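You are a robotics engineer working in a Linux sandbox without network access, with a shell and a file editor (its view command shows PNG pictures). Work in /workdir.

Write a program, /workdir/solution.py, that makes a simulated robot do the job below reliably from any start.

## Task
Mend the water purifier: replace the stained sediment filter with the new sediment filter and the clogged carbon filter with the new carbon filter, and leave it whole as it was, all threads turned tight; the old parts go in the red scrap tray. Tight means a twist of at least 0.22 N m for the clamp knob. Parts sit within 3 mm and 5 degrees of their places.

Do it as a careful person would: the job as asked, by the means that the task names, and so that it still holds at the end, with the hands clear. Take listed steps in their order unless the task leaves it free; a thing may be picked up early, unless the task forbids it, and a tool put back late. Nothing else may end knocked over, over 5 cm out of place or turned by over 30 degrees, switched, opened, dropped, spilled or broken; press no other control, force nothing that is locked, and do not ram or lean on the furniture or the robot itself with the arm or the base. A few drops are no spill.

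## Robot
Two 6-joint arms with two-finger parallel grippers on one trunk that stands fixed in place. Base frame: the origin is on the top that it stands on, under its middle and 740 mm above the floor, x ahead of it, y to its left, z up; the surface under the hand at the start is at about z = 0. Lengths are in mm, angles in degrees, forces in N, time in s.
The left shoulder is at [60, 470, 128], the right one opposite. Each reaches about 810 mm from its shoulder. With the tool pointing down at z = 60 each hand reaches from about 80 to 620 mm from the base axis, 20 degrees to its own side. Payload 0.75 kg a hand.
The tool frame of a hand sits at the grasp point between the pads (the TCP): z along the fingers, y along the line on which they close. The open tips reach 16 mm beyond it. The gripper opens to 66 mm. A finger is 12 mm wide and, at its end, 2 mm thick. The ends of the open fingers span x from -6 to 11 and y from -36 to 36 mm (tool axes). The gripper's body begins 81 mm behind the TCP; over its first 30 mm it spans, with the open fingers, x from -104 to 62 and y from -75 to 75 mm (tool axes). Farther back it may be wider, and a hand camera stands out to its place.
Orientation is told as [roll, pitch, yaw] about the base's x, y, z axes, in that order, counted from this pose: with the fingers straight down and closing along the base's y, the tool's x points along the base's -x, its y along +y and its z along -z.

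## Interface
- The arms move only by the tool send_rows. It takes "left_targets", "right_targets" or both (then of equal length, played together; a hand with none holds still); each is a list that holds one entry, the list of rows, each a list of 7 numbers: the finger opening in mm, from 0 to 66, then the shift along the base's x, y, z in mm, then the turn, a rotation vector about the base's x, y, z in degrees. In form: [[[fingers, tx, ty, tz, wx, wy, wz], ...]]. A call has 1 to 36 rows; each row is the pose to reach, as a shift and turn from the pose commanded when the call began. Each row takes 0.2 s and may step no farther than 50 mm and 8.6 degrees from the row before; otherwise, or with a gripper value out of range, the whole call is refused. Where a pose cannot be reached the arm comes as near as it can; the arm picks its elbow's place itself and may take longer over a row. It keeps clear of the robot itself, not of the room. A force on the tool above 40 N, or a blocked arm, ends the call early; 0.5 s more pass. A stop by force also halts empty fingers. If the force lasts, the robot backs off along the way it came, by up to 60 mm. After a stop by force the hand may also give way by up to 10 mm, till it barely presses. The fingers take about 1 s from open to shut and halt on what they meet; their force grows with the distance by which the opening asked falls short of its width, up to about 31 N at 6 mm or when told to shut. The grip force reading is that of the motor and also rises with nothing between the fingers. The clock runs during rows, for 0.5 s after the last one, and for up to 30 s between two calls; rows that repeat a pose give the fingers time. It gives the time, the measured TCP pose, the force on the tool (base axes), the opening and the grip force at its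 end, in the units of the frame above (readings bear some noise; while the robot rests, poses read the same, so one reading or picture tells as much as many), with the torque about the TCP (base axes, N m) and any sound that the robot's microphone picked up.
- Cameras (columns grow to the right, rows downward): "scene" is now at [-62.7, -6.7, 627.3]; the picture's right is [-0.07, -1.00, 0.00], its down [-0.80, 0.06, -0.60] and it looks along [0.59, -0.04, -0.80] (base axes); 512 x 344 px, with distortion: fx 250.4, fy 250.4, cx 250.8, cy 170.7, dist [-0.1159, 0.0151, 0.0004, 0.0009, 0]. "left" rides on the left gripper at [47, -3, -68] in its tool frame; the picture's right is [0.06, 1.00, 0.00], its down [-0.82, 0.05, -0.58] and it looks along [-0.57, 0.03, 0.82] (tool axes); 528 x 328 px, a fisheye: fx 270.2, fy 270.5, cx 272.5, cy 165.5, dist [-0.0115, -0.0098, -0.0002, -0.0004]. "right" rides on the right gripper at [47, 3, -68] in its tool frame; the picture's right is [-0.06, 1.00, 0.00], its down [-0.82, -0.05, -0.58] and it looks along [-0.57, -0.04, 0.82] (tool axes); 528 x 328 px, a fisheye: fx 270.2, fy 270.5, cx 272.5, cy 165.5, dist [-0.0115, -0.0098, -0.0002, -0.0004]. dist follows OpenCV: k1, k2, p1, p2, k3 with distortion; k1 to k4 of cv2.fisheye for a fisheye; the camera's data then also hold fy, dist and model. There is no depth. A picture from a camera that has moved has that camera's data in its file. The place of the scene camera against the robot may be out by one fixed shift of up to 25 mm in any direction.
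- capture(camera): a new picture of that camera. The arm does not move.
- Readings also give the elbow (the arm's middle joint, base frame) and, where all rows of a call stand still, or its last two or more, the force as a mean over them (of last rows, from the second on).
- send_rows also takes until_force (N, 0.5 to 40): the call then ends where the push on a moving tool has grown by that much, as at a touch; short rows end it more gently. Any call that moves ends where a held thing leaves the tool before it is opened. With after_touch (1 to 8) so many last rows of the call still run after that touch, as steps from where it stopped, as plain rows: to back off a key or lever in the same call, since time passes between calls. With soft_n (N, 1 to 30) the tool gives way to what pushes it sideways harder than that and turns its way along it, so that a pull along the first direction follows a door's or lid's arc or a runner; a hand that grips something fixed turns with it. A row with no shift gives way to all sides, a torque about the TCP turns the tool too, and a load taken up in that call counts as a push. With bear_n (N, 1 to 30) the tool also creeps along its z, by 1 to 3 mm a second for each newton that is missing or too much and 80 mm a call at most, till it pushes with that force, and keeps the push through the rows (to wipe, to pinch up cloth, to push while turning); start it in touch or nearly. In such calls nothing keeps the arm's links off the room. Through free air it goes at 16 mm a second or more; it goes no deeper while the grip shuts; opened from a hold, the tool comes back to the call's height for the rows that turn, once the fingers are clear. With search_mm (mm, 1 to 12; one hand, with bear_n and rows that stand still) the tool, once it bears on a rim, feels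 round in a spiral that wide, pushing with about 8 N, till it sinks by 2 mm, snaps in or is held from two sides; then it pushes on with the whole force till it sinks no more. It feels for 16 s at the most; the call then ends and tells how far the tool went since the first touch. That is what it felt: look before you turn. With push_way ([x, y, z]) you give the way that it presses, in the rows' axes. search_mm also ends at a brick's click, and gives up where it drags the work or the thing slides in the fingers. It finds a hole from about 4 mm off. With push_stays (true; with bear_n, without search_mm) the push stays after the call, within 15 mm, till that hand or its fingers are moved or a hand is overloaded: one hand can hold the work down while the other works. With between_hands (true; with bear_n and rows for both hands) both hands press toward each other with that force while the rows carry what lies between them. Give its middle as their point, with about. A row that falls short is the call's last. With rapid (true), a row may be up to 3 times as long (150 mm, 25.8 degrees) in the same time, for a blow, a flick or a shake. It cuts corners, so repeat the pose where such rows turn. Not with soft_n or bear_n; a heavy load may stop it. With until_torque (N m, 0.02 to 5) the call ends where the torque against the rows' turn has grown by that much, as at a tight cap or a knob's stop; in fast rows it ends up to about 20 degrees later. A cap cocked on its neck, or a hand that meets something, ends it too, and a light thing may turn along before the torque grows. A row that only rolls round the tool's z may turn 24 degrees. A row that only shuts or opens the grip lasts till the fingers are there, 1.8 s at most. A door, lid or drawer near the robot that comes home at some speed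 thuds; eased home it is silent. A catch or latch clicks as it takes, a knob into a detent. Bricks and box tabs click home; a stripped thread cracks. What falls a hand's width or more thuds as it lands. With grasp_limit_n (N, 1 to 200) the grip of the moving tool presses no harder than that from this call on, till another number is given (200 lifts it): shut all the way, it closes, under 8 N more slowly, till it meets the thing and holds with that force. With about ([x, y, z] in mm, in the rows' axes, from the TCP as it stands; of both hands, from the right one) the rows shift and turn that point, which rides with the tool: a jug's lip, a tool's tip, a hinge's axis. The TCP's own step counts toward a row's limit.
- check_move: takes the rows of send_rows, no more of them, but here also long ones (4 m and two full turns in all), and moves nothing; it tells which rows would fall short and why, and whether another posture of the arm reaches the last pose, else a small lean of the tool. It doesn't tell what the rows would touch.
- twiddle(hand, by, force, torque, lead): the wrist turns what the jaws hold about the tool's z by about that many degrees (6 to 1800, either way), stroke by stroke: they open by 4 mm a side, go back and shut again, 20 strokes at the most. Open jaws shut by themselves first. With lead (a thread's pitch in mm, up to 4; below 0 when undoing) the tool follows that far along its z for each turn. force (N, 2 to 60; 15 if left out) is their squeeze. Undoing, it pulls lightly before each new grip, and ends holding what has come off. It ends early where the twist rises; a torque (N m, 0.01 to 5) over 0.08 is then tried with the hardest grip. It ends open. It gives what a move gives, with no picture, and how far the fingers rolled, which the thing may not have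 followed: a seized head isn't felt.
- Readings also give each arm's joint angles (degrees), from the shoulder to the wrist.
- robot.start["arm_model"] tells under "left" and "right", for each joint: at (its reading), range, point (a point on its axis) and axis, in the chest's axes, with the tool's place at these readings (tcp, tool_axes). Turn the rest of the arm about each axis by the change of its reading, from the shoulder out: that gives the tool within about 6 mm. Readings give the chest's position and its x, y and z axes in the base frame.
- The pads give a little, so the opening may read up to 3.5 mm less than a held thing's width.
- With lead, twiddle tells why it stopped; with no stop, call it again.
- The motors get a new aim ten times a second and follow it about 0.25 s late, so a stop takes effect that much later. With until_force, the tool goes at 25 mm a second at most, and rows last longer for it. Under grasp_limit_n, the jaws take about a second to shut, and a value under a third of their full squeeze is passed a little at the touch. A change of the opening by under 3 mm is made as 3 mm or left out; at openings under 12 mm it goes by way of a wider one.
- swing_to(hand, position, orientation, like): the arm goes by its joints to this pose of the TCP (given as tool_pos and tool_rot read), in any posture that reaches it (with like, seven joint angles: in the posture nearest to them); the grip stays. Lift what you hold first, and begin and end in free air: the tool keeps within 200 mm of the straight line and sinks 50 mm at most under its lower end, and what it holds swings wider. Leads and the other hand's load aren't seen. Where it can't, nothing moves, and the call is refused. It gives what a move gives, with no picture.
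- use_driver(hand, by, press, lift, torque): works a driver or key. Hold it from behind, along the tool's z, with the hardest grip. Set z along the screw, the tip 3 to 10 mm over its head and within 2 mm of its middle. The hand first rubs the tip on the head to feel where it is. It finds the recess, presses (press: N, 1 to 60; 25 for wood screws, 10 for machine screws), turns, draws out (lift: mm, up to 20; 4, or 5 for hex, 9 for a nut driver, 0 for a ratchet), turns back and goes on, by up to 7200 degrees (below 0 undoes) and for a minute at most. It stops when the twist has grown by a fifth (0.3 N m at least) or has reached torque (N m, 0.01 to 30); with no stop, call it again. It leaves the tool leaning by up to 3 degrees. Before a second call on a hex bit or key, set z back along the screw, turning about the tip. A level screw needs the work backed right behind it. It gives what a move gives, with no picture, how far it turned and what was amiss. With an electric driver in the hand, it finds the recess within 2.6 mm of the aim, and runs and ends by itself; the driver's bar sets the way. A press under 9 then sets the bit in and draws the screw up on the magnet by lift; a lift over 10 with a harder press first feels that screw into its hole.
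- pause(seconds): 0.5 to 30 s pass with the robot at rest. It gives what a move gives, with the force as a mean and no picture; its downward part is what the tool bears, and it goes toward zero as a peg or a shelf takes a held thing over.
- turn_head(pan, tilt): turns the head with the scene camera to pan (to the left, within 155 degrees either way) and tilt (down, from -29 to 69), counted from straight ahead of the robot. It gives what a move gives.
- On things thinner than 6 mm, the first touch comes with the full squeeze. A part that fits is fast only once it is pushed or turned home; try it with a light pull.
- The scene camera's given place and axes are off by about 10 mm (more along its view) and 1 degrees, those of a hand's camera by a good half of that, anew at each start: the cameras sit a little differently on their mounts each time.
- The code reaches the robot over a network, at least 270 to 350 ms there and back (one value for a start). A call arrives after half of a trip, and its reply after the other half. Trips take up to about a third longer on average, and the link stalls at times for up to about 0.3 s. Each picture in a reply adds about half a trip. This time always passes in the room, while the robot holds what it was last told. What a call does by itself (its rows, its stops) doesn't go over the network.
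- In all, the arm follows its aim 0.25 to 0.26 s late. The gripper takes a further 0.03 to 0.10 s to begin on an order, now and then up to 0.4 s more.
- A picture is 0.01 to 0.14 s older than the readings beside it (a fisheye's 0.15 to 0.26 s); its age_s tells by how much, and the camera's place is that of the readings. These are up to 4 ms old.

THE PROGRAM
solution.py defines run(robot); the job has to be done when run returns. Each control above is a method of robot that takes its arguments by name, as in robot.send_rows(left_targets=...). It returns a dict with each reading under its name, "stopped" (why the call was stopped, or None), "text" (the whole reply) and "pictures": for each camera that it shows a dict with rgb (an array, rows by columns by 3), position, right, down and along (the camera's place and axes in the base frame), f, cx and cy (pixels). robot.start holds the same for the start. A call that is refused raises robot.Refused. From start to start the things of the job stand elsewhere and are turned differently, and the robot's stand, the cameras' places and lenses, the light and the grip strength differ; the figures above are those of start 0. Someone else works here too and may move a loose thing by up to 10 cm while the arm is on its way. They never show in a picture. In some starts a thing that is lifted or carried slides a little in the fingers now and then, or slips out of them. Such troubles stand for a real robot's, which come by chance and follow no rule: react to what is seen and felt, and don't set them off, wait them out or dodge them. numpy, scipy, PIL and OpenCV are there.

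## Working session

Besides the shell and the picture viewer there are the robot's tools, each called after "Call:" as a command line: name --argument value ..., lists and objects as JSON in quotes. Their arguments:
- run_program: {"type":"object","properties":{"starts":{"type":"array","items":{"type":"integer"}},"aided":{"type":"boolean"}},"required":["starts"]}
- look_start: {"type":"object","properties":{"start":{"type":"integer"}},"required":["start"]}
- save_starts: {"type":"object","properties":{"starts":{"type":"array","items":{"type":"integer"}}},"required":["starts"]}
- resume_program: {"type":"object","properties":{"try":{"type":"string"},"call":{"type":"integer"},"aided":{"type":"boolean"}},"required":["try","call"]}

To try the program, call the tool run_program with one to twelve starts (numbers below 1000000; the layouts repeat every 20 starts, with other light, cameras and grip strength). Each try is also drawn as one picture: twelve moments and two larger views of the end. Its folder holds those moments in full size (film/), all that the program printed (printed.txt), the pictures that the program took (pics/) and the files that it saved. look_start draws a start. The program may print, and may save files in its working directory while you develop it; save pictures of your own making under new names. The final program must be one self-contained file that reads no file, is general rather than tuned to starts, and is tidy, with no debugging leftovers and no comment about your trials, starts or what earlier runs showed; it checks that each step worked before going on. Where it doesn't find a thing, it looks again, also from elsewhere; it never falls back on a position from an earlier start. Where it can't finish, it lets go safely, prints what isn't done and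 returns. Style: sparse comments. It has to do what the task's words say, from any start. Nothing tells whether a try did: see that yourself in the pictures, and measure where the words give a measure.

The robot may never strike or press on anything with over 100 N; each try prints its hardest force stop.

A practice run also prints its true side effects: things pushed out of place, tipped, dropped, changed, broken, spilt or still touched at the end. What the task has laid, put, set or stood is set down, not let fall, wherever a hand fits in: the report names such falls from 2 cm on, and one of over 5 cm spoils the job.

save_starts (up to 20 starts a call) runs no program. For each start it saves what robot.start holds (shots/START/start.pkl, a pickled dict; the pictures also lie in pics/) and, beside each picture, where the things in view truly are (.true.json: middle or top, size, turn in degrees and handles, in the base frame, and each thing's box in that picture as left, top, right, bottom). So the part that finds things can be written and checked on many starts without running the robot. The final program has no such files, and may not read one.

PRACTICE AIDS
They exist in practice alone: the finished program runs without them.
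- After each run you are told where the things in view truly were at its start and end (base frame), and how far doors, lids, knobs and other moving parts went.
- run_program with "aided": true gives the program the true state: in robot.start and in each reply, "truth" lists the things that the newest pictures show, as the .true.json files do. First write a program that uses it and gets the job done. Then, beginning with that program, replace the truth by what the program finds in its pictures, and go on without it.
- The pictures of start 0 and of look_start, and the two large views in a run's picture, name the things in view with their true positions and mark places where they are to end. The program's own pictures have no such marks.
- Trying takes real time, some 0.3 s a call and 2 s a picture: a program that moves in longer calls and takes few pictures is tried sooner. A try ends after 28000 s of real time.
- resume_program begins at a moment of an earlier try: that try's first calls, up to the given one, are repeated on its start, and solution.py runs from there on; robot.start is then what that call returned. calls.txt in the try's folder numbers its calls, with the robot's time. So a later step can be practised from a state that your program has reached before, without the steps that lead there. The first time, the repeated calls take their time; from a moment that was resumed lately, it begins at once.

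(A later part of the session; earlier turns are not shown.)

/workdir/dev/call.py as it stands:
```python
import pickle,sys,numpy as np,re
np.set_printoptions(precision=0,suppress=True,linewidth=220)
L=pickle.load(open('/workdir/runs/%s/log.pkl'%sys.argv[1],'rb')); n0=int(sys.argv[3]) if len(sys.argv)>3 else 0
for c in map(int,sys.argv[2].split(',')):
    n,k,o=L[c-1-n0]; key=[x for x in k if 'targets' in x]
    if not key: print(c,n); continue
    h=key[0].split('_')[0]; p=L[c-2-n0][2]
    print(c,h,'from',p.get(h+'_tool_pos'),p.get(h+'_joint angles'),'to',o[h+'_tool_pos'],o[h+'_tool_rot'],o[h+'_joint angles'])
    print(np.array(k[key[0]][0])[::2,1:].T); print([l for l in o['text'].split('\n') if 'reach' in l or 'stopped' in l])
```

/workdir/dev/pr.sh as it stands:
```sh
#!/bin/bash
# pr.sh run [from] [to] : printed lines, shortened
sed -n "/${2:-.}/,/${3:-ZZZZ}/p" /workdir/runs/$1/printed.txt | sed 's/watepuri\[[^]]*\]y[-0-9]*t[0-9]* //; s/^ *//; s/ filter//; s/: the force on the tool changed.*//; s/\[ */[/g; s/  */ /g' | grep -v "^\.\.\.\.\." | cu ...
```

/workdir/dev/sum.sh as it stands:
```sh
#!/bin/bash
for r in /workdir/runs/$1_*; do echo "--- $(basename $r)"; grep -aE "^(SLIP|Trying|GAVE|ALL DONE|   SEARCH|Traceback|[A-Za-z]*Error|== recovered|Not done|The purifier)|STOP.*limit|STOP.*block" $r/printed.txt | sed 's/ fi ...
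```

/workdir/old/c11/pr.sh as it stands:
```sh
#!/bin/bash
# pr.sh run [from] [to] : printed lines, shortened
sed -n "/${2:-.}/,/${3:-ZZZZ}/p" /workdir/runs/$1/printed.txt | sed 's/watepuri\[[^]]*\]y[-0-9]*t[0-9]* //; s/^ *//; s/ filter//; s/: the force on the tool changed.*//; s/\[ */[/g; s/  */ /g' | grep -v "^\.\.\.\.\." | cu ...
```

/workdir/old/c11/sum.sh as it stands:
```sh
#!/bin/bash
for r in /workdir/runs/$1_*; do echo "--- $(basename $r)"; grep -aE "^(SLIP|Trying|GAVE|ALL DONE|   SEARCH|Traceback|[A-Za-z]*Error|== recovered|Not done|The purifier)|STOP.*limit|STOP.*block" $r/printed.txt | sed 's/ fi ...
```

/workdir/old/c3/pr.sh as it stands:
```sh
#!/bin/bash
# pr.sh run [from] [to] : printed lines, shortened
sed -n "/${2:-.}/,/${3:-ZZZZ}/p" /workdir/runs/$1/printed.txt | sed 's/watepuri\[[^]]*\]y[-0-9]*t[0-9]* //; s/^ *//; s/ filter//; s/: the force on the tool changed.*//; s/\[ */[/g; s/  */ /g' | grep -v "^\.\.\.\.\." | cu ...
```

Call:
run_program --starts '[140,141,142,143,145,148,150,152]' --aided true

```text
start 140: the program ran to its end; ended at 1739 s after 586 calls; force stops 0; side effects: none; picture: runs/103_start140/film.png
truly, at the start (base frame, mm): water purifier middle [245.0, -114.0, 83.0], turned -132.0 degrees; new sediment filter middle [299.0, 289.0, 54.0], turned -87.0 degrees; new carbon filter middle [302.0, 217.0, 54.0], turned -87.0 degrees; mineral filter middle [318.0, -91.0, 76.0], turned -132.0 degrees; purifier cover middle [264.0, -94.0, 164.0], turned -132.0 degrees; stained sediment filter middle [261.0, -40.0, 76.0], turned -132.0 degrees; clogged carbon filter middle [210.0, -96.0, 76.0], turned -132.0 degrees; scrap top [302.0, -334.0, 4.0], turned -90.0 degrees; red scrap tray middle [302.0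, -334.0, 15.0], turned -90.0 degrees; blue shorts middle [461.0, 478.0, 34.0], its own corners (two of the hem, then the upper outer ends) [[471.0, 524.0, 1.0], [342.0, 515.0, 1.0], [343.0, 410.0, 6.0], [491.0, 385.0, 2.0]], the middle of its top edge [385.0, 458.0, 1.0], 18% lying open; purifier leaflet middle [549.0, -86.0, 133.0], turned -90.0 degrees; purple spares tray middle [300.0, 253.0, 7.0], turned -87.0 degrees
truly, at the end (base frame, mm): water purifier middle [245.0, -114.0, 83.0], turned -132.0 degrees; new sediment filter middle [261.0, -39.0, 76.0], turned -128.0 degrees; new carbon filter middle [210.0, -96.0, 76.0], turned -136.0 degrees; membrane filter middle [267.0, -147.0, 76.0], turned -132.0 degrees; mineral filter middle [318.0, -91.0, 76.0], turned -132.0 degrees; filter head middle [264.0, -93.0, 135.0], turned -132.0 degrees; purifier cover middle [264.0, -93.0, 164.0], turned -133.0 degrees; stained sediment filter middle [337.0, -311.0, 54.0], turned 163.0 degrees; clogged carbon filter middle [277.0, -366.0, 54.0], turned 172.0 degrees; scrap top [302.0, -334.0, 4.0], turned -90.0 degrees; red scrap tray middle [302.0, -334.0, 15.0], turned -90.0 degrees; purple spares tray middle [301.0, 253.0, 7.0], turned -87.0 degrees; blue shorts middle [461.0, 478.0, 34.0], its own corners (two of the hem, then the upper outer ends) [[471.0, 524.0, 1.0], [342.0, 515.0, 1.0], [343.0, 410.0, 6.0], [491.0, 385.0, 2.0]], the middle of its top edge [385.0, 458.0, 1.0], 18% lying open
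................................................................................................................................................................................................................................................................................................................................................................................................................................................................................................................................................................................................................................................................................................................................................................................................................................................................................................................................................................................................................................................................................................................................................................................................................................................................................................................................................................................................................................................................................................................................................................................................................................................................................................................................................................................................................................................................................................................................................................................................................................................................................................................................................................................................................................................................................................................................................................................................................................................................................................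...................................................................................................

start 141: the program ran to its end; ended at 2568 s after 841 calls; force stops 0; side effects: none; picture: runs/103_start141/film.png
truly, at the start (base frame, mm): water purifier middle [259.0, -27.0, 83.0], turned -49.0 degrees; new sediment filter middle [346.0, 339.0, 54.0], turned -90.0 degrees; new carbon filter middle [346.0, 267.0, 54.0], turned -90.0 degrees; membrane filter middle [295.0, -10.0, 76.0], turned -49.0 degrees; purifier cover middle [241.0, -6.0, 164.0], turned -49.0 degrees; stained sediment filter middle [188.0, -2.0, 76.0], turned -49.0 degrees; clogged carbon filter middle [238.0, -59.0, 76.0], turned -49.0 degrees; scrap top [324.0, -295.0, 4.0], turned -111.0 degrees; red scrap tray middle [324.0, -295.0, 15.0], turned -111.0 degrees; purifier leaflet middle [545.0, -5.0, 133.0], turned -89.0 degrees; purple spares tray middle [346.0, 303.0, 7.0], turned -90.0 degrees
truly, at the end (base frame, mm): water purifier middle [259.0, -27.0, 83.0], turned -49.0 degrees; new sediment filter middle [188.0, -2.0, 76.0], turned 143.0 degrees; new carbon filter middle [237.0, -59.0, 76.0], turned 166.0 degrees; membrane filter middle [295.0, -9.0, 76.0], turned -49.0 degrees; filter head middle [241.0, -5.0, 135.0], turned -48.0 degrees; purifier cover middle [241.0, -5.0, 164.0], turned -48.0 degrees; clamp knob middle [241.0, -6.0, 162.0], turned -143.0 degrees; stained sediment filter middle [360.0, -280.0, 54.0], turned -18.0 degrees; clogged carbon filter middle [291.0, -317.0, 54.0], turned -51.0 degrees; scrap top [324.0, -295.0, 4.0], turned -111.0 degrees; red scrap tray middle [324.0, -295.0, 15.0], turned -111.0 degrees; purple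 spares tray middle [346.0, 303.0, 7.0], turned -90.0 degrees; blue shorts middle [461.0, 528.0, 34.0], its own corners (two of the hem, then the upper outer ends) [[471.0, 574.0, 1.0], [342.0, 565.0, 1.0], [343.0, 460.0, 6.0], [491.0, 435.0, 2.0]], the middle of its top edge [385.0, 508.0, 1.0], 18% lying open
.......................................................................................................................................................................................................................................................................................................................................................................................................................................................................................................................................................................................................................................................................................................................................................................................................................................................................................................................................................................................................................................................................................................................................................................................................................................................................................................................................................................................................................................................................................................................................................................................................................................................................................................................................................................................................................................................................................................................................................................................................................................................................................................................................................................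............................................................................................................................................................................................................................................................................................................................................................................................................................

start 142: the program ran to its end; ended at 1745 s after 576 calls; force stops 0; side effects: none; picture: runs/103_start142/film.png
truly, at the start (base frame, mm): water purifier middle [251.0, -89.0, 83.0], turned -39.0 degrees; new sediment filter middle [286.0, 212.0, 54.0], turned 13.0 degrees; new carbon filter middle [350.0, 154.0, 54.0], turned -57.0 degrees; membrane filter middle [283.0, -66.0, 76.0], turned -39.0 degrees; mineral filter middle [224.0, -18.0, 76.0], turned -39.0 degrees; purifier cover middle [229.0, -72.0, 164.0], turned -39.0 degrees; stained sediment filter middle [176.0, -77.0, 76.0], turned -39.0 degrees; clogged carbon filter middle [235.0, -125.0, 76.0], turned -39.0 degrees; scrap top [284.0, -423.0, 4.0], turned -52.0 degrees; blue shorts middle [461.0, 428.0, 34.0], its own corners (two of the hem, then the upper outer ends) [[471.0, 474.0, 1.0], [342.0, 465.0, 1.0], [343.0, 360.0, 6.0], [491.0, 335.0, 2.0]], the middle of its top edge [385.0, 408.0, 1.0], 18% lying open; red scrap tray middle [284.0, -423.0, 15.0], turned -52.0 degrees; purifier leaflet middle [562.0, -103.0, 133.0], turned -88.0 degrees; purple spares tray middle [330.0, 185.0, 7.0], turned -57.0 degrees
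truly, at the end (base frame, mm): water purifier middle [251.0, -89.0, 83.0], turned -39.0 degrees; new sediment filter middle [176.0, -76.0, 76.0], turned -74.0 degrees; new carbon filter middle [235.0, -125.0, 76.0], turned -99.0 degrees; membrane filter middle [283.0, -66.0, 76.0], turned -39.0 degrees; mineral filter middle [224.0, -18.0, 76.0], turned -39.0 degrees; filter head middle [230.0, -72.0, 135.0], turned -39.0 degrees; purifier cover middle [230.0, -71.0, 164.0], turned -39.0 degrees; stained sediment filter middle [328.0, -434.0, 54.0], turned -50.0 degrees; clogged carbon filter middle [247.0, -423.0, 54.0], turned -58.0 degrees; scrap top [284.0, -423.0, 4.0], turned -52.0 degrees; red scrap tray middle [284.0, -423.0, 15.0], turned -52.0 degrees; blue shorts middle [461.0, 428.0, 34.0], its own corners (two of the hem, then the upper outer ends) [[471.0, 474.0, 1.0], [342.0, 465.0, 1.0], [343.0, 360.0, 6.0], [491.0, 335.0, 2.0]], the middle of its top edge [385.0, 408.0, 1.0], 18% lying open; purple spares tray middle [330.0, 186.0, 7.0], turned -58.0 degrees
.......................................................................................................................................................................................................................................................................................................................................................................................................................................................................................................................................................................................................................................................................................................................................................................................................................................................................................................................................................................................................................................................................................................................................................................................................................................................................................................................................................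............................................................................................................................................................................................................................................................................................................................................................................................................................................................................................................................................................................................................................................................................................................................................................................................................................................................................................................................................................................................................................................................................................................................................................................................................................................

start 143: the program ran to its end; ended at 1905 s after 628 calls; force stops 0; side effects: none; picture: runs/103_start143/film.png
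truly, at the start (base frame, mm): water purifier middle [336.0, 4.0, 83.0], turned -137.0 degrees; new sediment filter middle [381.0, 331.0, 54.0], turned -111.0 degrees; new carbon filter middle [374.0, 255.0, 54.0], turned -89.0 degrees; membrane filter middle [354.0, -31.0, 76.0], turned -137.0 degrees; purifier cover middle [356.0, 23.0, 164.0], turned -137.0 degrees; stained sediment filter middle [358.0, 76.0, 76.0], turned -137.0 degrees; clogged carbon filter middle [302.0, 24.0, 76.0], turned -137.0 degrees; scrap top [365.0, -238.0, 4.0], turned -112.0 degrees; purple spares tray middle [373.0, 291.0, 7.0], turned -89.0 degrees; red scrap tray middle [365.0, -238.0, 15.0], turned -112.0 degrees; purifier leaflet middle [600.0, 92.0, 133.0], turned -94.0 degrees
truly, at the end (base frame, mm): water purifier middle [336.0, 4.0, 83.0], turned -137.0 degrees; new sediment filter middle [357.0, 76.0, 76.0], turned -147.0 degrees; new carbon filter middle [302.0, 24.0, 76.0], turned -125.0 degrees; membrane filter middle [355.0, -31.0, 76.0], turned -135.0 degrees; purifier cover middle [355.0, 23.0, 164.0], turned -136.0 degrees; stained sediment filter middle [407.0, -224.0, 54.0], turned -157.0 degrees; clogged carbon filter middle [329.0, -253.0, 54.0], turned 174.0 degrees; scrap top [365.0, -238.0, 4.0], turned -112.0 degrees; purple spares tray middle [373.0, 291.0, 7.0], turned -89.0 degrees; red scrap tray middle [365.0, -238.0, 15.0], turned -112.0 degrees; blue shorts middle [511.0, 528.0, 34.0], its own corners (two of the hem, then the upper outer ends) [[521.0, 574.0, 1.0], [392.0, 565.0, 1.0], [393.0, 461.0, 6.0], [541.0, 435.0, 2.0]], the middle of its top edge [435.0, 508.0, 1.0], 18% lying open
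................................................................................................................................................................................................................................................................................................................................................................................................................................................................................................................................................................................................................................................................................................................................................................................................................................................................................................................................................................................................................................................................................................................................................................................................................................................................................................................................................................................................................................................................................................................................................................................................................................................................................................................................................................................................................................................................................................................................................................................................................................................................................................................................................................................................................................................................................................................................................................................................................................................................................................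...................................................................................................

start 145: the program ran to its end; ended at 2080 s after 694 calls; force stops 0; side effects: none; picture: runs/103_start145/film.png
truly, at the start (base frame, mm): water purifier middle [365.0, 1.0, 83.0], turned -130.0 degrees; new sediment filter middle [360.0, 324.0, 54.0], turned -86.0 degrees; new carbon filter middle [365.0, 252.0, 54.0], turned -86.0 degrees; membrane filter middle [388.0, -32.0, 76.0], turned -130.0 degrees; purifier cover middle [383.0, 22.0, 164.0], turned -130.0 degrees; stained sediment filter middle [378.0, 75.0, 76.0], turned -130.0 degrees; clogged carbon filter middle [329.0, 17.0, 76.0], turned -130.0 degrees; scrap top [407.0, -240.0, 4.0], turned -77.0 degrees; purple spares tray middle [363.0, 288.0, 7.0], turned -86.0 degrees; red scrap tray middle [407.0, -240.0, 15.0], turned -77.0 degrees; purifier leaflet middle [616.0, 23.0, 133.0], turned -88.0 degrees
truly, at the end (base frame, mm): water purifier middle [365.0, 1.0, 83.0], turned -130.0 degrees; new sediment filter middle [378.0, 75.0, 76.0], turned -119.0 degrees; new carbon filter middle [329.0, 17.0, 76.0], turned -164.0 degrees; membrane filter middle [387.0, -31.0, 76.0], turned -131.0 degrees; purifier cover middle [382.0, 21.0, 164.0], turned -129.0 degrees; stained sediment filter middle [427.0, -208.0, 54.0], turned -21.0 degrees; clogged carbon filter middle [389.0, -271.0, 54.0], turned -152.0 degrees; scrap top [407.0, -240.0, 4.0], turned -77.0 degrees; purple spares tray middle [363.0, 288.0, 7.0], turned -86.0 degrees; red scrap tray middle [407.0, -240.0, 15.0], turned -77.0 degrees; blue shorts middle [511.0, 528.0, 34.0], its own corners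 (two of the hem, then the upper outer ends) [[521.0, 574.0, 1.0], [392.0, 565.0, 1.0], [393.0, 460.0, 6.0], [541.0, 435.0, 2.0]], the middle of its top edge [435.0, 508.0, 1.0], 18% lying open
..............................................................................................................................................................................................................................................................................................................................................................................................................................................................................................................................................................................................................................................................................................................................................................................................................................................................................................................................................................................................................................................................................................................................................................................................................................................................................................................................................................................................................................................................................................................................................................................................................................................................................................................................................................................................................................................................................................................................................................................................................................................................................................................................................................................................................................................................................................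.....................................................................................................................................................................................................................................................................................................

start 148: the program ran to its end; ended at 1423 s after 363 calls; force stops 0; side effects: none; picture: runs/103_start148/film.png
truly, at the start (base frame, mm): water purifier middle [231.0, -2.0, 83.0], turned -42.0 degrees; new sediment filter middle [338.0, 330.0, 54.0], turned -77.0 degrees; new carbon filter middle [369.0, 257.0, 54.0], turned -73.0 degrees; membrane filter middle [265.0, 19.0, 76.0], turned -42.0 degrees; mineral filter middle [208.0, 70.0, 76.0], turned -42.0 degrees; purifier cover middle [211.0, 17.0, 164.0], turned -42.0 degrees; stained sediment filter middle [157.0, 14.0, 76.0], turned -42.0 degrees; scrap top [462.0, -217.0, 4.0], turned -91.0 degrees; purple spares tray middle [359.0, 292.0, 7.0], turned -73.0 degrees; red scrap tray middle [462.0, -217.0, 15.0], turned -91.0 degrees; purifier leaflet middle [609.0, 93.0, 133.0], turned -85.0 degrees
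truly, at the end (base frame, mm): water purifier middle [231.0, -2.0, 83.0], turned -42.0 degrees; new sediment filter middle [356.0, 112.0, 50.0], turned -98.0 degrees; new carbon filter middle [369.0, 257.0, 54.0], turned -73.0 degrees; membrane filter middle [253.0, -27.0, 57.0], turned 16.0 degrees; mineral filter middle [208.0, 70.0, 76.0], turned -42.0 degrees; filter head middle [22.0, 228.0, 17.0], turned -60.0 degrees; purifier cover middle [25.0, -222.0, 39.0], turned -14.0 degrees; clamp knob middle [204.0, 253.0, 11.0], turned -93.0 degrees; stained sediment filter middle [475.0, -199.0, 26.0], turned -63.0 degrees; clogged carbon filter middle [81.0, 103.0, 50.0], turned 54.0 degrees; scrap top [462.0, -217.0, 4.0], turned -91.0 degrees; purple spares tray middle [359.0, 292.0, 7.0], turned -73.0 degrees; blue shorts middle [511.0, 528.0, 34.0], its own corners (two of the hem, then the upper outer ends) [[521.0, 574.0, 1.0], [392.0, 565.0, 1.0], [393.0, 460.0, 6.0], [541.0, 435.0, 2.0]], the middle of its top edge [435.0, 508.0, 1.0], 18% lying open; red scrap tray middle [462.0, -217.0, 15.0], turned -91.0 degrees
...................................................................................................................................................................................................................................................................................................................................................................................................................................................................................................................................................................................................................................................................................................................................................................................................................................................................................................................................................................................................................................................................................................................................................................................................................................................................................................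................................................................................................................................................................................................................................................................................................................................................................................................................................................................................................................................................................................................................................................................................................................................................................................................................................................................................................................................................................................................................................................................................................................................................................................................................................................................................................

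start 150: the program ran to its end; ended at 1674 s after 563 calls; force stops 0; side effects: none; picture: runs/103_start150/film.png
truly, at the start (base frame, mm): water purifier middle [203.0, -22.0, 83.0], turned -168.0 degrees; new sediment filter middle [314.0, 288.0, 54.0], turned -88.0 degrees; new carbon filter middle [317.0, 216.0, 54.0], turned -88.0 degrees; membrane filter middle [200.0, -61.0, 76.0], turned -168.0 degrees; purifier cover middle [229.0, -16.0, 164.0], turned -168.0 degrees; clogged carbon filter middle [184.0, 13.0, 76.0], turned -168.0 degrees; scrap top [373.0, -307.0, 4.0], turned -86.0 degrees; purple spares tray middle [315.0, 252.0, 7.0], turned -88.0 degrees; purifier leaflet middle [539.0, 31.0, 133.0], turned -96.0 degrees; red scrap tray middle [373.0, -307.0, 15.0], turned -86.0 degrees
truly, at the end (base frame, mm): water purifier middle [204.0, -17.0, 83.0], turned -169.0 degrees; new sediment filter middle [260.0, 33.0, 76.0], turned -140.0 degrees; new carbon filter middle [186.0, 19.0, 76.0], turned -123.0 degrees; membrane filter middle [201.0, -55.0, 76.0], turned -170.0 degrees; mineral filter middle [275.0, -42.0, 76.0], turned -168.0 degrees; purifier cover middle [230.0, -12.0, 164.0], turned -170.0 degrees; stained sediment filter middle [399.0, -272.0, 54.0], turned 169.0 degrees; clogged carbon filter middle [348.0, -327.0, 54.0], turned 155.0 degrees; scrap top [373.0, -307.0, 4.0], turned -86.0 degrees; red scrap tray middle [373.0, -307.0, 15.0], turned -86.0 degrees; purple spares tray middle [315.0, 252.0, 7.0], turned -88.0 degrees; blue shorts middle [461.0, 478.0, 34.0], its own corners (two of the hem, then the upper outer ends) [[471.0, 524.0, 1.0], [342.0, 515.0, 1.0], [343.0, 410.0, 6.0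], [491.0, 385.0, 2.0]], the middle of its top edge [385.0, 458.0, 1.0], 18% lying open
........................................................................................................................................................................................................................................................................................................................................................................................................................................................................................................................................................................................................................................................................................................................................................................................................................................................................................................................................................................................................................................................................................................................................................................................................................................................................................................................................................................................................................................................................................................................................................................................................................................................................................................................................................................................................................................................................................................................................................................................................................................................................................................................................................................................................................................................................................................................................................................................................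...........................................................................................................................................................................................

start 152: the program ran to its end; ended at 1806 s after 585 calls; force stops 0; side effects: none; picture: runs/103_start152/film.png
truly, at the start (base frame, mm): water purifier middle [221.0, -52.0, 83.0], turned -75.0 degrees; new sediment filter middle [325.0, 322.0, 54.0], turned -88.0 degrees; new carbon filter middle [368.0, 251.0, 54.0], turned -74.0 degrees; membrane filter middle [261.0, -52.0, 76.0], turned -75.0 degrees; purifier cover middle [214.0, -25.0, 164.0], turned -75.0 degrees; stained sediment filter middle [168.0, 2.0, 76.0], turned -75.0 degrees; clogged carbon filter middle [187.0, -72.0, 76.0], turned -75.0 degrees; scrap top [370.0, -280.0, 4.0], turned -96.0 degrees; red scrap tray middle [370.0, -280.0, 15.0], turned -96.0 degrees; purple spares tray middle [358.0, 285.0, 7.0], turned -74.0 degrees; purifier leaflet middle [592.0, -3.0, 133.0], turned -89.0 degrees
truly, at the end (base frame, mm): water purifier middle [221.0, -52.0, 83.0], turned -75.0 degrees; new sediment filter middle [168.0, 1.0, 76.0], turned -86.0 degrees; new carbon filter middle [188.0, -72.0, 76.0], turned -119.0 degrees; membrane filter middle [261.0, -52.0, 76.0], turned -75.0 degrees; mineral filter middle [241.0, 21.0, 76.0], turned -75.0 degrees; purifier cover middle [215.0, -24.0, 164.0], turned -74.0 degrees; stained sediment filter middle [407.0, -257.0, 54.0], turned 80.0 degrees; clogged carbon filter middle [345.0, -308.0, 54.0], turned -158.0 degrees; scrap top [370.0, -280.0, 4.0], turned -96.0 degrees; purple spares tray middle [358.0, 285.0, 7.0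], turned -74.0 degrees; red scrap tray middle [370.0, -280.0, 15.0], turned -96.0 degrees; blue shorts middle [511.0, 528.0, 34.0], its own corners (two of the hem, then the upper outer ends) [[521.0, 574.0, 1.0], [392.0, 565.0, 1.0], [393.0, 460.0, 6.0], [541.0, 435.0, 2.0]], the middle of its top edge [435.0, 508.0, 1.0], 18% lying open
..........................................................................................................................................................................................................................................................................................................................................................................................................................................................................................................................................................................................................................................................................................................................................................................................................................................................................................................................................................................................................................................................................................................................................................................................................................................................................................................................................................................................................................................................................................................................................................................................................................................................................................................................................................................................................................................................................................................................................................................................................................................................................................................................................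.........................................................................................................................................................................................................................................................................................................................................................................................................................................................
```

```bash
cd /workdir; dev/sum.sh 103 | cut -c1-130
```

```text
--- 103_start140
SLIP 102 clamp knob at [134.5 71.7 81.1] t=283 w 0.0
 SEARCH #110 80s clamp knob [185.6 55.5 10.5] lean 0 clamknob[174, 52, 11]y-144t0
== recovered 139, t=410
SLIP 310 head at [56.4 -208. 128.6] t=909 w 0.0
 SEARCH #319 84s head [30.8 -223.4 17.4] lean 1 filthead[22, -225, 17]y-87t0
== recovered 346, t=1018
SLIP 392 clamp knob at [186.9 46.2 151.8] t=1158 w 0.0
 SEARCH #400 97s clamp knob [115. 9.7 10.5] lean 0 clamknob[110, 10, 11]y-32t0
== recovered 428, t=1282
ALL DONE
--- 103_start141
SLIP 180 new sediment at [268.5 245.5 41.2] t=490 w 0.0
 SEARCH #188 224s new sediment [315.8 300.3 50.1] lean 180 newsedi[308, 308, 54]y-82t0
== recovered 213, t=608
Trying to fit the new carbon: the new carbon does not go into its socket.
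Trying to fit the new carbon: the new sediment has been knocked aside.
 SEARCH #327 299s new sediment [24.3 91.5 22.9] lean 91 newsedi[25, 100, 22]y-20t90
== recovered 368, t=1117
Trying to fit the new carbon: the right hand cannot make out the new carbon.
 SEARCH #393 228s new carbon [177.1 130.6 23.7] lean 92 
Trying to fit the new carbon: the left hand cannot make out the new carbon.
 SEARCH #429 276s new carbon [177.2 132.2 22.3] lean 90 
== recovered 481, t=1532
Trying to put the head back: the head has been moved.
== recovered 574, t=1790
SLIP 596 head at [152.1 112.8 137.4] t=1853 w 0.0
 SEARCH #605 25s head [113.8 159.7 17.2] lean 0 filthead[116, 166, 17]y-71t0
== recovered 633, t=1954
SLIP 776 cover at [115.8 -161.9 150. ] t=2368 w 0.0
 SEARCH #783 43s cover [65.3 -193.3 39.4] lean 1 puricove[54, -195, 39]y-20t0
== recovered 807, t=2474
ALL DONE
--- 103_start142
SLIP 26 cover at [239.6 -71.8 182.7] t=68 w 0.0
 SEARCH #32 89s cover [248.4 -83. 161.9] lean 0 puricove[230, -71, 164]y-39t0
== recovered 56, t=179
SLIP 116 clamp knob at [230.4 -190. 153.7] t=344 w 0.0
 SEARCH #123 112s clamp knob [239.8 -121.9 145.2] lean 0 clamknob[224, -115, 145]y-98t0
== recovered 148, t=450
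SLIP 190 stained sediment at [180.8 -227.3 50.8] t=580 w 0.0
 SEARCH #198 308s stained sediment [203.3 -194.2 40.9] lean 117 staisedi[150, -154, 50]y-37t0
Trying to scrap the stained sediment: the right hand cannot make out the stained sediment.
 SEARCH #220 328s stained sediment [166.8 -160.4 50.2] lean 180 staisedi[150, -154, 50]y-37t0
== recovered 247, t=811
ALL DONE
--- 103_start143
SLIP 29 cover at [367. 18.7 181.5] t=81 w 0.0
 SEARCH #35 92s cover [350. 23.9 167.3] lean 3 puricove[359, 25, 168]y-137t4
== recovered 63, t=210
SLIP 131 clamp knob at [253.6 47.1 150.5] t=401 w 0.0
 SEARCH #138 105s clamp knob [298. 35.1 148.3] lean 90 clamknob[305, 34, 151]y77t90
== recovered 164, t=518
SLIP 363 head at [122.2 189.8 25.8] t=1096 w 0.0
 SEARCH #372 99s head [48.8 217.7 17.5] lean 1 filthead[61, 218, 17]y172t0
== recovered 398, t=1206
SLIP 557 cover at [355.4 22.5 130.9] t=1674 stopped in row 18 (right hand): the held thing left the tool w 0.0
 SEARCH #565 124s cover [352.5 20.3 161. ] lean 1 puricove[357, 22, 164]y-136t0
== recovered 590, t=1796
ALL DONE
--- 103_start145
SLIP 122 head at [252.4 87.3 150.9] t=331 w 0.0
 SEARCH #130 87s head [148.9 152.8 17.2] lean 178 filthead[160, 152, 17]y-113t178
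== recovered 177, t=504
SLIP 196 stained sediment at [315.1 93.3 61.9] t=575 w 0.0
 SEARCH #208 348s stained sediment [160.6 48.7 22.3] lean 90 staisedi[175, 53, 22]y40t90
== recovered 252, t=787
Trying to put the clamp knob back: the clamp knob has been moved.
== recovered 472, t=1408
SLIP 621 cover at [93.8 -205.1 26.8] t=1848 w 0.0
 SEARCH #629 70s cover [39.4 -220.1 39. ] lean 1 puricove[41, -224, 39]y-89t0
== recovered 652, t=1960
ALL DONE
--- 103_start148
SLIP 149 stained sediment at [177.4 -118.4 43.4] t=415 w 0.0
 SEARCH #157 404s stained sediment [141.7 -54.2 50.1] lean 180 staisedi[144, -59, 50]y-38t0
== recovered 181, t=552
SLIP 241 new sediment at [301.3 272. 36.5] t=725 w 0.0
 SEARCH #249 294s new sediment [329.4 309.5 50.2] lean 179 newsedi[329, 315, 54]y-71t0
Trying to fit the new sediment: the clogged carbon has been knocked aside.
 SEARCH #278 350s clogged carbon [207.2 -36.9 90.1] lean 176 clogcarb[209, -35, 78]y-41t5
Trying to fit the new sediment: the sound membrane has been knocked aside.
 SEARCH #308 242s sound membrane [252.9 -16.7 57.3] lean 94 
Trying to fit the new sediment: the left hand has no way to take the sound membrane.
 SEARCH #317 167s sound membrane [251.8 -19.7 60.3] lean 83 
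Trying to fit the new sediment: the left hand has no way to take the sound membrane.
 SEARCH #325 113s sound membrane [251.7 -19.5 61.1] lean 97 
Trying to fit the new sediment: the left hand has no way to take the sound membrane.
 SEARCH #334 106s sound membrane [250.7 -19.8 63. ] lean 78 
Trying to fit the new sediment: the left hand cannot make out the sound membrane.
 SEARCH #352 131s sound membrane [251.2 -19.7 62.9] lean 78 
Trying to fit the new sediment: the left hand cannot make out the sound membrane.
GAVE UP fit the new sediment
--- 103_start150
SLIP 230 new carbon at [188.8 70.7 54. ] t=667 w 0.0
 SEARCH #238 336s new carbon [242.5 123. 50.4] lean 179 newcarb[246, 136, 50]y-103t0
== recovered 263, t=787
SLIP 314 head at [118.5 -158. 142.1] t=942 w 0.0
 SEARCH #323 73s head [77.1 -194.9 18.1] lean 1 filthead[79, -199, 17]y-130t0
== recovered 352, t=1055
SLIP 398 clamp knob at [216.2 -113.7 151.7] t=1190 w 0.0
 SEARCH #406 92s clamp knob [203.5 -169.2 10.5] lean 0 clamknob[204, -175, 11]y140t0
== recovered 439, t=1319
ALL DONE
--- 103_start152
SLIP 126 head at [172.4 -102. 185.6] t=350 w 0.0
 SEARCH #132 91s head [226.3 -66.4 151.3] lean 33 filthead[228, -66, 152]y-74t33
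== recovered 155, t=450
SLIP 176 stained sediment at [132.2 28.4 108.7] t=531 w 0.0
 SEARCH #188 522s stained sediment [76.7 76.7 23.7] lean 92 staisedi[53, 81, 22]y-127t90
== recovered 226, t=740
SLIP 399 clamp knob at [176.3 -147.8 133.3] t=1254 w 0.0
 SEARCH #407 87s clamp knob [230.6 -230.2 10.5] lean 180 clamknob[229, -236, 11]y-127t180
== recovered 449, t=1416
ALL DONE
```

```bash
cd /workdir; W=190 dev/pr.sh 103_start148 | grep -v '^$' | grep -v hunt | sed -n '/^SLIP 241/,/SEARCH #308/p' | cut -c1-175
```

```text
SLIP 241 new sediment at [301.3 272. 36.5] t=725 w 0.0
Trying to fit the new sediment: the new sediment filter slipped out of the fingers.
== trouble done at call 241, t=725
SEARCH #249 294s new sediment [329.4 309.5 50.2] lean 179 newsedi[329, 315, 54]y-71t0
choose left new sediment cost 1151 spin 89 lean 140 3.4s
choose left new sediment cost 337 spin -80 lean 70 0.2s
choose left new sediment cost 0 spin 0 lean 1 4.0s
choose left new sediment cost 198 spin 92 lean 74 0.2s
choose right new sediment cost 1580 spin 23 lean 139 4.4s
choose right new sediment cost 673 spin 128 lean 70 0.3s
choose right new sediment cost 292 spin 5 lean 51 1.8s
choose right new sediment cost 516 spin -52 lean 74 0.1s
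look #253 l new sediment ok q0.79 c1.00 4.9s [329.5 309.7 50.1] l0 d [-0.3 0.6 -0.1 0.5 0.3 -3.8] newsedi[329, 315, 54]y-71t0
choose left new sediment cost 0 spin -3 lean 0 4.3s
look #255 l new sediment ok q0.80 c1.00 3.3s [329.4 310.8 50. ] l0 d [0. 1.2 -0. 0.2 -0.2 0. ] newsedi[329, 315, 54]y-71t0
look #259 l new sediment ok q0.83 c0.79 1.4s [329.4 310.5 50.1] l0 d [0.1 -0.4 0. -0.2 -0.1 -0. ] newsedi[329, 315, 54]y-71t0
close_in #259 t813 left [330.6 309.1 90.8] z [-0.2 0.3 -57.3] q6 -2.5 F [2.4 -1.1 -0.4] Tz 0.00 w 64.5
seize #260 t816 left [330.6 309.2 90.9] z [-0.2 0.3 -57.3] q6 -2.5 F [-0.2 0.1 -0.6] Tz 0.00 w 42.9
lift #261 t818 left [328.1 310.8 108.7] z [-1.2 0.9 -57.3] q6 -2.5 F [0. 0.7 -4.7] Tz -0.06 w 42.9
carry #262 t824 left [351.7 107.9 122.8] z [0.2 -0.4 -57.3] q6 -8.7 F [-6.1 5.7 -2.7] Tz 0.10 w 42.9
inspect #263 new sediment ok [1.2 -0.1 90.9] axis [0.4 0.2] at [351.3 108.3 31.8] y-29.8 newsedi[352, 113, 86]y-97t1
bear -2.4 #265 t830 left [354.4 107. 88.5] z [0.7 -0.4 -57.3] q6 -9.0 F [0.7 -0.4 0.6] Tz 0.01 w 42.9
bear -3.4 #266 t832 left [354.4 106.8 87.5] z [0.8 -0.5 -57.3] q6 -9.0 F [1.9 -2.3 4.5] Tz 0.06 w 42.9
look #269 l new sediment ok q0.87 c0.58 1.1s [353.8 107.7] y-30.4 d [-1.2 0.8] skew [-1.4 -0.4] rise 0.3 newsedi[356, 112, 50]y-98t0
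look #272 l purifier ok q0.57 c0.76 11.3s [207.3 12.2] y-43.6 d [-0.4 0. ] skew [-1.3 -0.5] rise -0.1 filthead[22, 228, 17]y-60t0 puricove[25, -222, 39]y-14t0 clamknob[204, 25
Trying to fit the new sediment: the clogged carbon filter has been knocked aside.
== trouble done at call 273, t=842
SEARCH #278 350s clogged carbon [207.2 -36.9 90.1] lean 176 clogcarb[209, -35, 78]y-41t5
choose left clogged carbon cost 880 spin -102 lean 140 3.1s
choose left clogged carbon cost 149 spin -63 lean 71 0.2s
choose left clogged carbon cost 8 spin 28 lean 1 1.8s
choose left clogged carbon cost 170 spin 117 lean 75 0.1s
choose right clogged carbon cost 803 spin 80 lean 136 1.8s
choose right clogged carbon cost 90 spin 118 lean 70 0.2s
choose right clogged carbon cost 9 spin -29 lean 8 1.9s
choose right clogged carbon cost 92 spin -62 lean 74 0.1s
look #282 l clogged carbon ok q0.85 c1.00 3.2s [205.1 -38.7 79. ] l5 d [0.3 0.2 -11. 1.7 -3.1 -3.8] clogcarb[209, -35, 78]y-41t5
choose left clogged carbon cost 8 spin -61 lean 8 3.0s
look #284 l clogged carbon ok q0.78 c0.96 1.3s [206.7 -38.8 77.1] l6 d [1.7 0.7 -2. 0.8 -0.3 0. ] clogcarb[209, -35, 78]y-41t5
look #288 l clogged carbon ok q0.80 c0.94 0.9s [206.2 -38.3 77.9] l5 d [-0.5 0.3 0.8 -0.2 0.1 0.9] clogcarb[209, -35, 78]y-41t5
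close_in #288 t948 left [200.4 -40. 115.8] z [8.3 1.8 -56.7] q6 -60.3 F [-0.1 0.2 -0.9] Tz 0.02 w 63.9
seize #289 t950 left [200.1 -39.9 116.8] z [8.3 1.9 -56.7] q6 -60.3 F [-0.7 7.3 0.1] Tz -0.05 w 42.9
lift #290 t952 left [198.3 -40.3 148.3] z [8.1 1.9 -56.7] q6 -61.1 F [-3.3 9.3 -4. ] Tz 0.06 w 42.9
carry #292 t963 left [84.3 97.3 127.7] z [-3.1 4.4 -57. ] q6 38.0 F [0.7 -0.3 1.2] Tz -0.04 w 42.9
inspect #293 clogged carbon ok [-15. 0.2 86.8] axis [12.9 -0.3] at [90. 93.3 39.9] y89.2 clogcarb[89, 100, 89]y53t10
bear 1.1 #295 t969 left [79.5 96.8 89. ] z [-9.3 9.1 -55.8] q6 34.2 F [0.1 -1.4 5.7] Tz 0.04 w 42.9
bear 1.0 #296 t971 left [79.5 96.9 88.9] z [-9.4 9.1 -55.8] q6 34.2 F [0.1 -1.2 3.4] Tz 0.04 w 42.9
look #299 l clogged carbon ok q0.87 c1.00 1.1s [79.7 101.2] y89.7 d [4.3 1. ] skew [-1.1 -0.3] rise -0.0 clogcarb[81, 103, 50]y54t0
look #302 l purifier ok q0.62 c0.62 5.3s [207.6 13. ] y-43.5 d [0.3 0.8] skew [-1.3 -0.4] rise -0.3 filthead[22, 228, 17]y-60t0 clamknob[204, 253, 11]y-93t0
Trying to fit the new sediment: the sound membrane filter has been knocked aside.
== trouble done at call 303, t=981
SEARCH #308 242s sound membrane [252.9 -16.7 57.3] lean 94 
```

```bash
cd /workdir; ls runs/103_start148/pics | grep png | tr '\n' ' ' | cut -c1-2500; cat mont.py | head -30
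```

```text
000_left.png 000_right.png 000_scene.png 004_left.png 005_right.png 006_scene.png 009_left.png 012_scene.png 013_scene.png 014_scene.png 015_scene.png 016_scene.png 018_scene.png 020_right.png 023_right.png 027_right.png 031_right.png 037_right.png 046_right.png 050_scene.png 052_left.png 055_left.png 061_left.png 063_left.png 069_left.png 076_left.png 082_left.png 086_left.png 092_left.png 098_left.png 104_left.png 110_left.png 115_left.png 120_left.png 128_left.png 131_scene.png 133_left.png 135_left.png 139_left.png 142_left.png 147_left.png 155_left.png 158_scene.png 160_left.png 162_scene.png 164_right.png 166_right.png 170_right.png 174_right.png 186_scene.png 190_right.png 195_left.png 197_left.png 202_left.png 206_left.png 212_left.png 216_left.png 217_left.png 219_scene.png 221_left.png 223_left.png 226_left.png 231_left.png 238_left.png 242_right.png 244_right.png 249_right.png 253_right.png 255_right.png 262_right.png 265_scene.png 267_left.png 269_left.png 272_left.png 276_left.png 286_scene.png 289_left.png 294_left.png 296_left.png 300_left.png 304_left.png 311_left.png 314_left.png 315_left.png 317_scene.png 320_right.png 325_left.png 327_left.png 331_left.png 336_left.png 343_left.png 346_left.png 347_left.png 349_scene.png 352_right.png 357_left.png 359_scene.png 362_right.png 366_left.png 368_scene.png 371_right.png 376_left.png 378_scene.png 381_right.png 385_left.png 387_left.png 389_left.png 391_left.png 393_scene.png 396_right.png 400_right.png 405_left.png 407_left.png 409_left.png 411_left.png 
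import sys,cv2,numpy as np
# mont.py out cols scale files...
out,cols,sc=sys.argv[1],int(sys.argv[2]),float(sys.argv[3])
ims=[]
for f in sys.argv[4:]:
    im=cv2.imread(f); im=cv2.resize(im,None,fx=sc,fy=sc,interpolation=cv2.INTER_CUBIC if sc>1 else cv2.INTER_AREA)
    cv2.putText(im,f.split('/')[-1][:-4],(5,15),0,0.5,(0,255,255),1); ims.append(im)
H=max(i.shape[0] for i in ims);W=max(i.shape[1] for i in ims)
ims=[cv2.copyMakeBorder(i,0,H-i.shape[0],0,W-i.shape[1],0) for i in ims]
while len(ims)%cols: ims.append(np.zeros_like(ims[0]))
cv2.imwrite(out,np.vstack([np.hstack(ims[k:k+cols]) for k in range(0,len(ims),cols)]))
```

```bash
cd /workdir; P=runs/103_start148/pics; python3 mont.py v/m1.png 3 0.9 $P/160_left.png $P/216_left.png $P/217_left.png $P/314_left.png $P/327_left.png $P/336_left.png $P/346_left.png $P/349_scene.png $P/357_left.png; W=190 dev/pr.sh 103_start148 | grep -v '^$' | grep -v hunt | sed -n '/== s4/,/== s5/p' | grep -v choose | cut -c1-165; python3 dev/call.py 103_start148 291,292
```

```text
== s4 done at call 131, t=346
PLAN 5 ('stained sediment', 172)
look #135 r purifier ok q0.80 c0.91 8.4s [207.1 20.5] y-44.9 d [-1.4 7.4] skew [1.2 0.4] rise 1.9 filthead[22, 228, 17]y-60t0 puricove[25, -222, 39]y-14t0 clamknob[2
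look #137 r purifier ok q0.80 c0.80 6.1s [205.6 18.5] y-44.6 d [-1.5 -2. ] skew [1.2 0.1] rise 1.8 filthead[22, 228, 17]y-60t0 puricove[25, -222, 39]y-14t0 clamknob[
look #140 r purifier ok q0.80 c0.75 8.4s [206.1 18. ] y-44.6 d [0.5 -0.5] skew [1.1 0.1] rise 1.5 filthead[22, 228, 17]y-60t0 puricove[25, -222, 39]y-14t0 clamknob[2
look #144 r purifier ok q0.78 c0.72 2.5s [205.9 18. ] y-44.5 d [-0.2 -0. ] skew [1.1 0.2] rise 1.7 filthead[22, 228, 17]y-60t0 puricove[25, -222, 39]y-14t0 clamknob[
close_in #144 t401 right [156.1 17.3 115.9] z [0.1 -0.3 -57.3] q6 78.5 F [-0.8 -5. -1.9] Tz 0.01 w 66.0
seize #145 t404 right [156. 17.5 116.3] z [0.1 -0.3 -57.3] q6 78.5 F [-2.1 -7.2 -0.4] Tz -0.02 w 42.9
lift #146 t406 right [156.2 17.5 140. ] z [0. -1. -57.3] q6 78.5 F [-0.9 -2.4 -4. ] Tz -0.03 w 42.9
DROP stained sediment
SLIP 149 stained sediment at [177.4 -118.4 43.4] t=415 w 0.0
Trying to scrap the stained sediment: the stained sediment filter slipped out of the fingers.
== trouble done at call 149, t=415
SEARCH #157 404s stained sediment [141.7 -54.2 50.1] lean 180 staisedi[144, -59, 50]y-38t0
look #161 l stained sediment ok q0.82 c1.00 3.9s [139.5 -61.6 50.2] l1 d [-2.4 -6.9 0.2 0.5 0.2 -7.6] staisedi[144, -59, 50]y-38t0
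look #163 l stained sediment ok q0.74 c1.00 3.3s [140.8 -62.3 50.1] l0 d [1.6 -1.2 -0.1 -0.9 -0.3 -2.4] staisedi[144, -59, 50]y-38t0
look #167 l stained sediment ok q0.74 c0.99 1.4s [140.4 -62. 50.1] l0 d [-0.9 0.2 0. 0.1 0.6 -1.8] staisedi[144, -59, 50]y-38t0
close_in #167 t521 left [138.9 -64.3 87.8] z [0.1 -0.1 -57.3] q6 -48.0 F [0.4 -0.9 -1.6] Tz -0.03 w 66.0
seize #168 t524 left [139.4 -64.6 88.3] z [0.4 -0.3 -57.3] q6 -48.0 F [1.1 -8. 0.9] Tz -0.08 w 43.2
lift #169 t526 left [139.3 -63.2 107.1] z [0.2 0.5 -57.3] q6 -48.0 F [-0.1 1.1 -4.7] Tz 0.04 w 43.2
carry #170 t533 left [349.4 103.3 137.9] z [1.7 -1.2 -57.3] q6 -6.4 F [-0.5 -0.4 1.4] Tz -0.07 w 42.9
inspect #171 stained sediment ok [3.8 0.3 89.4] axis [-0.4 -0.2] at [350.3 104.7 48.4] y59.3 staisedi[351, 109, 98]y37t2
bear 0.1 #173 t539 left [351.2 107.7 89.6] z [0.3 -0.4 -57.3] q6 -6.1 F [-0.5 -0.3 6.2] Tz 0.02 w 42.9
bear 0.1 #174 t541 left [351.3 107.7 89.6] z [0.3 -0.4 -57.3] q6 -6.1 F [-0.5 -0.2 5.4] Tz -0.01 w 42.9
look #177 l stained sediment ok q0.82 c1.00 1.0s [350. 109.1] y60.3 d [-0. -1.3] skew [-1.3 -0.6] rise 0.3 staisedi[351, 114, 50]y38t0
look #180 l purifier ok q0.80 c0.98 13.3s [207.6 12.2] y-43.5 d [-0.9 -0.9] skew [-1.3 -0.5] rise -0.5 filthead[22, 228, 17]y-60t0 puricove[25, -222, 39]y-14t0 clamk
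== recovered done at call 181, t=552
look #185 l stained sediment ok q0.80 c1.00 2.7s [348.9 110.6] y60.3 d [-1.1 1.5] skew [-1.2 -0.2] rise -0.7 staisedi[351, 114, 50]y38t0
look #187 l stained sediment ok q0.84 c1.00 1.6s [351.1 109.9] y60.3 d [2.2 -0.8] skew [-1.1 -0.6] rise 0.1 staisedi[351, 114, 50]y38t0
look #190 l stained sediment ok q0.81 c1.00 1.0s [349.8 110. ] y60.3 d [-1.3 0.1] skew [-1.2 -0.4] rise 0.1 staisedi[351, 114, 50]y38t0
close_in #190 t584 left [352.2 108.2 88.3] z [-0.4 0. -57.3] q6 6.5 F [2.8 -2.3 -0.2] Tz 0.01 w 63.9
seize #191 t587 left [352.1 109.2 88.6] z [-0.4 0.3 -57.3] q6 6.5 F [0.3 0.5 0. ] Tz -0.06 w 42.9
lift #192 t589 left [350.5 110.8 101.1] z [-1.3 1.4 -57.3] q6 6.5 F [0.8 -0.4 -5. ] Tz 0.01 w 42.9
carry #193 t596 left [106.1 107.9 133.3] z [-0.2 -1.3 -57.3] q6 22.7 F [0.1 5.6 -3.7] Tz -0.11 w 42.9
inspect #194 stained sediment ok [2.1 -1.3 87.9] axis [0.8 0.9] at [103.6 107. 45.4] y45.1 staisedi[107, 112, 95]y23t2
bear 3.7 #196 t601 left [101.9 104.2 91.6] z [0.3 0.3 -57.3] q6 24.2 F [0.6 -1.1 1.4] Tz -0.04 w 42.9
bear 0.9 #197 t603 left [101.7 104.3 88.8] z [0.3 0.3 -57.3] q6 24.2 F [1.1 -0.8 5. ] Tz 0.04 w 42.9
bear 0.9 #198 t605 left [101.7 104.2 88.8] z [0.3 0.3 -57.3] q6 24.2 F [0.6 -1.5 4.5] Tz 0.04 w 42.9
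look #201 l stained sediment ok q0.80 c1.00 1.7s [102.2 105.5] y45.0 d [2.2 -0.3] skew [-0.9 -0.7] rise 0.3 staisedi[104, 109, 50]y23t0
look #205 r stained sediment ok q0.87 c1.00 2.3s [99.5 109.8] y45.0 d [-2.7 4.3] skew [1.1 0.8] rise 2.7 staisedi[104, 109, 50]y23t0
look #207 r stained sediment ok q0.76 c1.00 2.6s [97. 109.9] y45.0 d [-2.5 0.1] skew [1.3 0.7] rise 2.3 staisedi[104, 109, 50]y23t0
look #211 r stained sediment ok q0.75 c1.00 1.2s [99.5 109.7] y45.0 d [2.6 -0.2] skew [0.6 0.7] rise 2.8 staisedi[104, 109, 50]y23t0
close_in #211 t640 right [101.4 110. 89.7] z [3. 7.5 -56.7] q6 12.3 F [0.2 1.8 0.1] Tz 0.00 w 63.9
seize #212 t643 right [101.2 110.2 89.8] z [3. 7.5 -56.7] q6 12.3 F [0.6 0.9 0.3] Tz 0.03 w 43.2
lift #213 t645 right [101.3 109.1 110.1] z [3. 7.2 -56.8] q6 12.2 F [-0.3 -7.1 -3.9] Tz -0.07 w 43.2
carry #214 t654 right [405.4 -249.9 156.4] z [7.9 2.9 -56.7] q6 5.8 F [5.4 5. -1.6] Tz -0.07 w 43.2
look #215 r scrap tray ok q0.58 c0.62 2.1s [464.9 -214.2] y0.8 d [4. 8.] skew [1. 0.6] rise 2.8 redscra[462, -217, 15]y-91t0
carry #216 t660 right [493. -190.4 128.4] z [8.2 3.7 -56.6] q6 3.8 F [0.7 -1. 1. ] Tz -0.05 w 43.2
inspect #217 stained sediment FAIL [13.6 1.3 88.8] axis [-8. -1.] at [493.4 -190.3 38.6] y0.2 staisedi[480, -203, 94]y-38t41
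bear -7.1 #219 t666 right [495.4 -182.4 86.7] z [7.9 3.8 -56.6] q6 3.6 F [4.4 2.9 5.3] Tz 0.04 w 43.2
bear -7.2 #220 t668 right [494.4 -182.6 86.6] z [7.7 3.6 -56.7] q6 3.6 F [0.6 1. 4.1] Tz 0.01 w 43.2
look #223 r stained sediment FAIL q0.24 c1.00 2.1s [494.2 -182.8] y1.3 d [0. 0.] skew [1. 0.6] rise 10.0 staisedi[475, -199, 26]y-63t90
== s5 done at call 223, t=673
291 left from [202.4, -37.7, 149.2] [78.0, 37.3, 0.0, 49.8, -9.7, 93.6, -61.1] to [208.4, -74.8, 152.7] [4.8, 8.4, -138.1] [78.2, 56.5, 0.0, 12.9, -10.4, 110.4, -64.0]
[[  1.   2.   3.]
 [ -8. -33. -41.]
 [  0.   0.   0.]
 [ -0.  -0.  -0.]
 [  0.   0.   0.]
 [ -0.  -0.  -0.]]
['left hand out of reach, approached as far as the arm can: row 4 (row 4: the arm is stretched; short by 6.0 mm and 0.0 degrees)']
292 left from [208.4, -74.8, 152.7] [78.2, 56.5, 0.0, 12.9, -10.4, 110.4, -64.0] to [88.7, 99.4, 127.8] [2.2, 4.9, -46.3] [84.8, 8.5, 0.0, 98.8, 1.4, 78.0, 38.0]
[[  -3.   -8.   -8.    2.    2.    1.  -13.  -34.  -57.  -81. -104. -121. -121.]
 [  10.   32.   55.   78.   97.  102.  124.  147.  165.  176.  179.  174.  174.]
 [  12.   37.   66.   99.  123.  123.  121.   87.   77.   41.   10.  -17.  -33.]
 [  -0.   -0.   -0.   -1.   -2.   -3.   -4.   -4.   -4.   -4.   -4.   -4.   -4.]
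 [  -0.   -0.    0.    1.    2.    3.    4.    5.    5.    6.    6.    6.    6.]
 [   0.    0.    1.    9.   20.   34.   47.   60.   73.   83.   90.   92.   92.]]
[]
```

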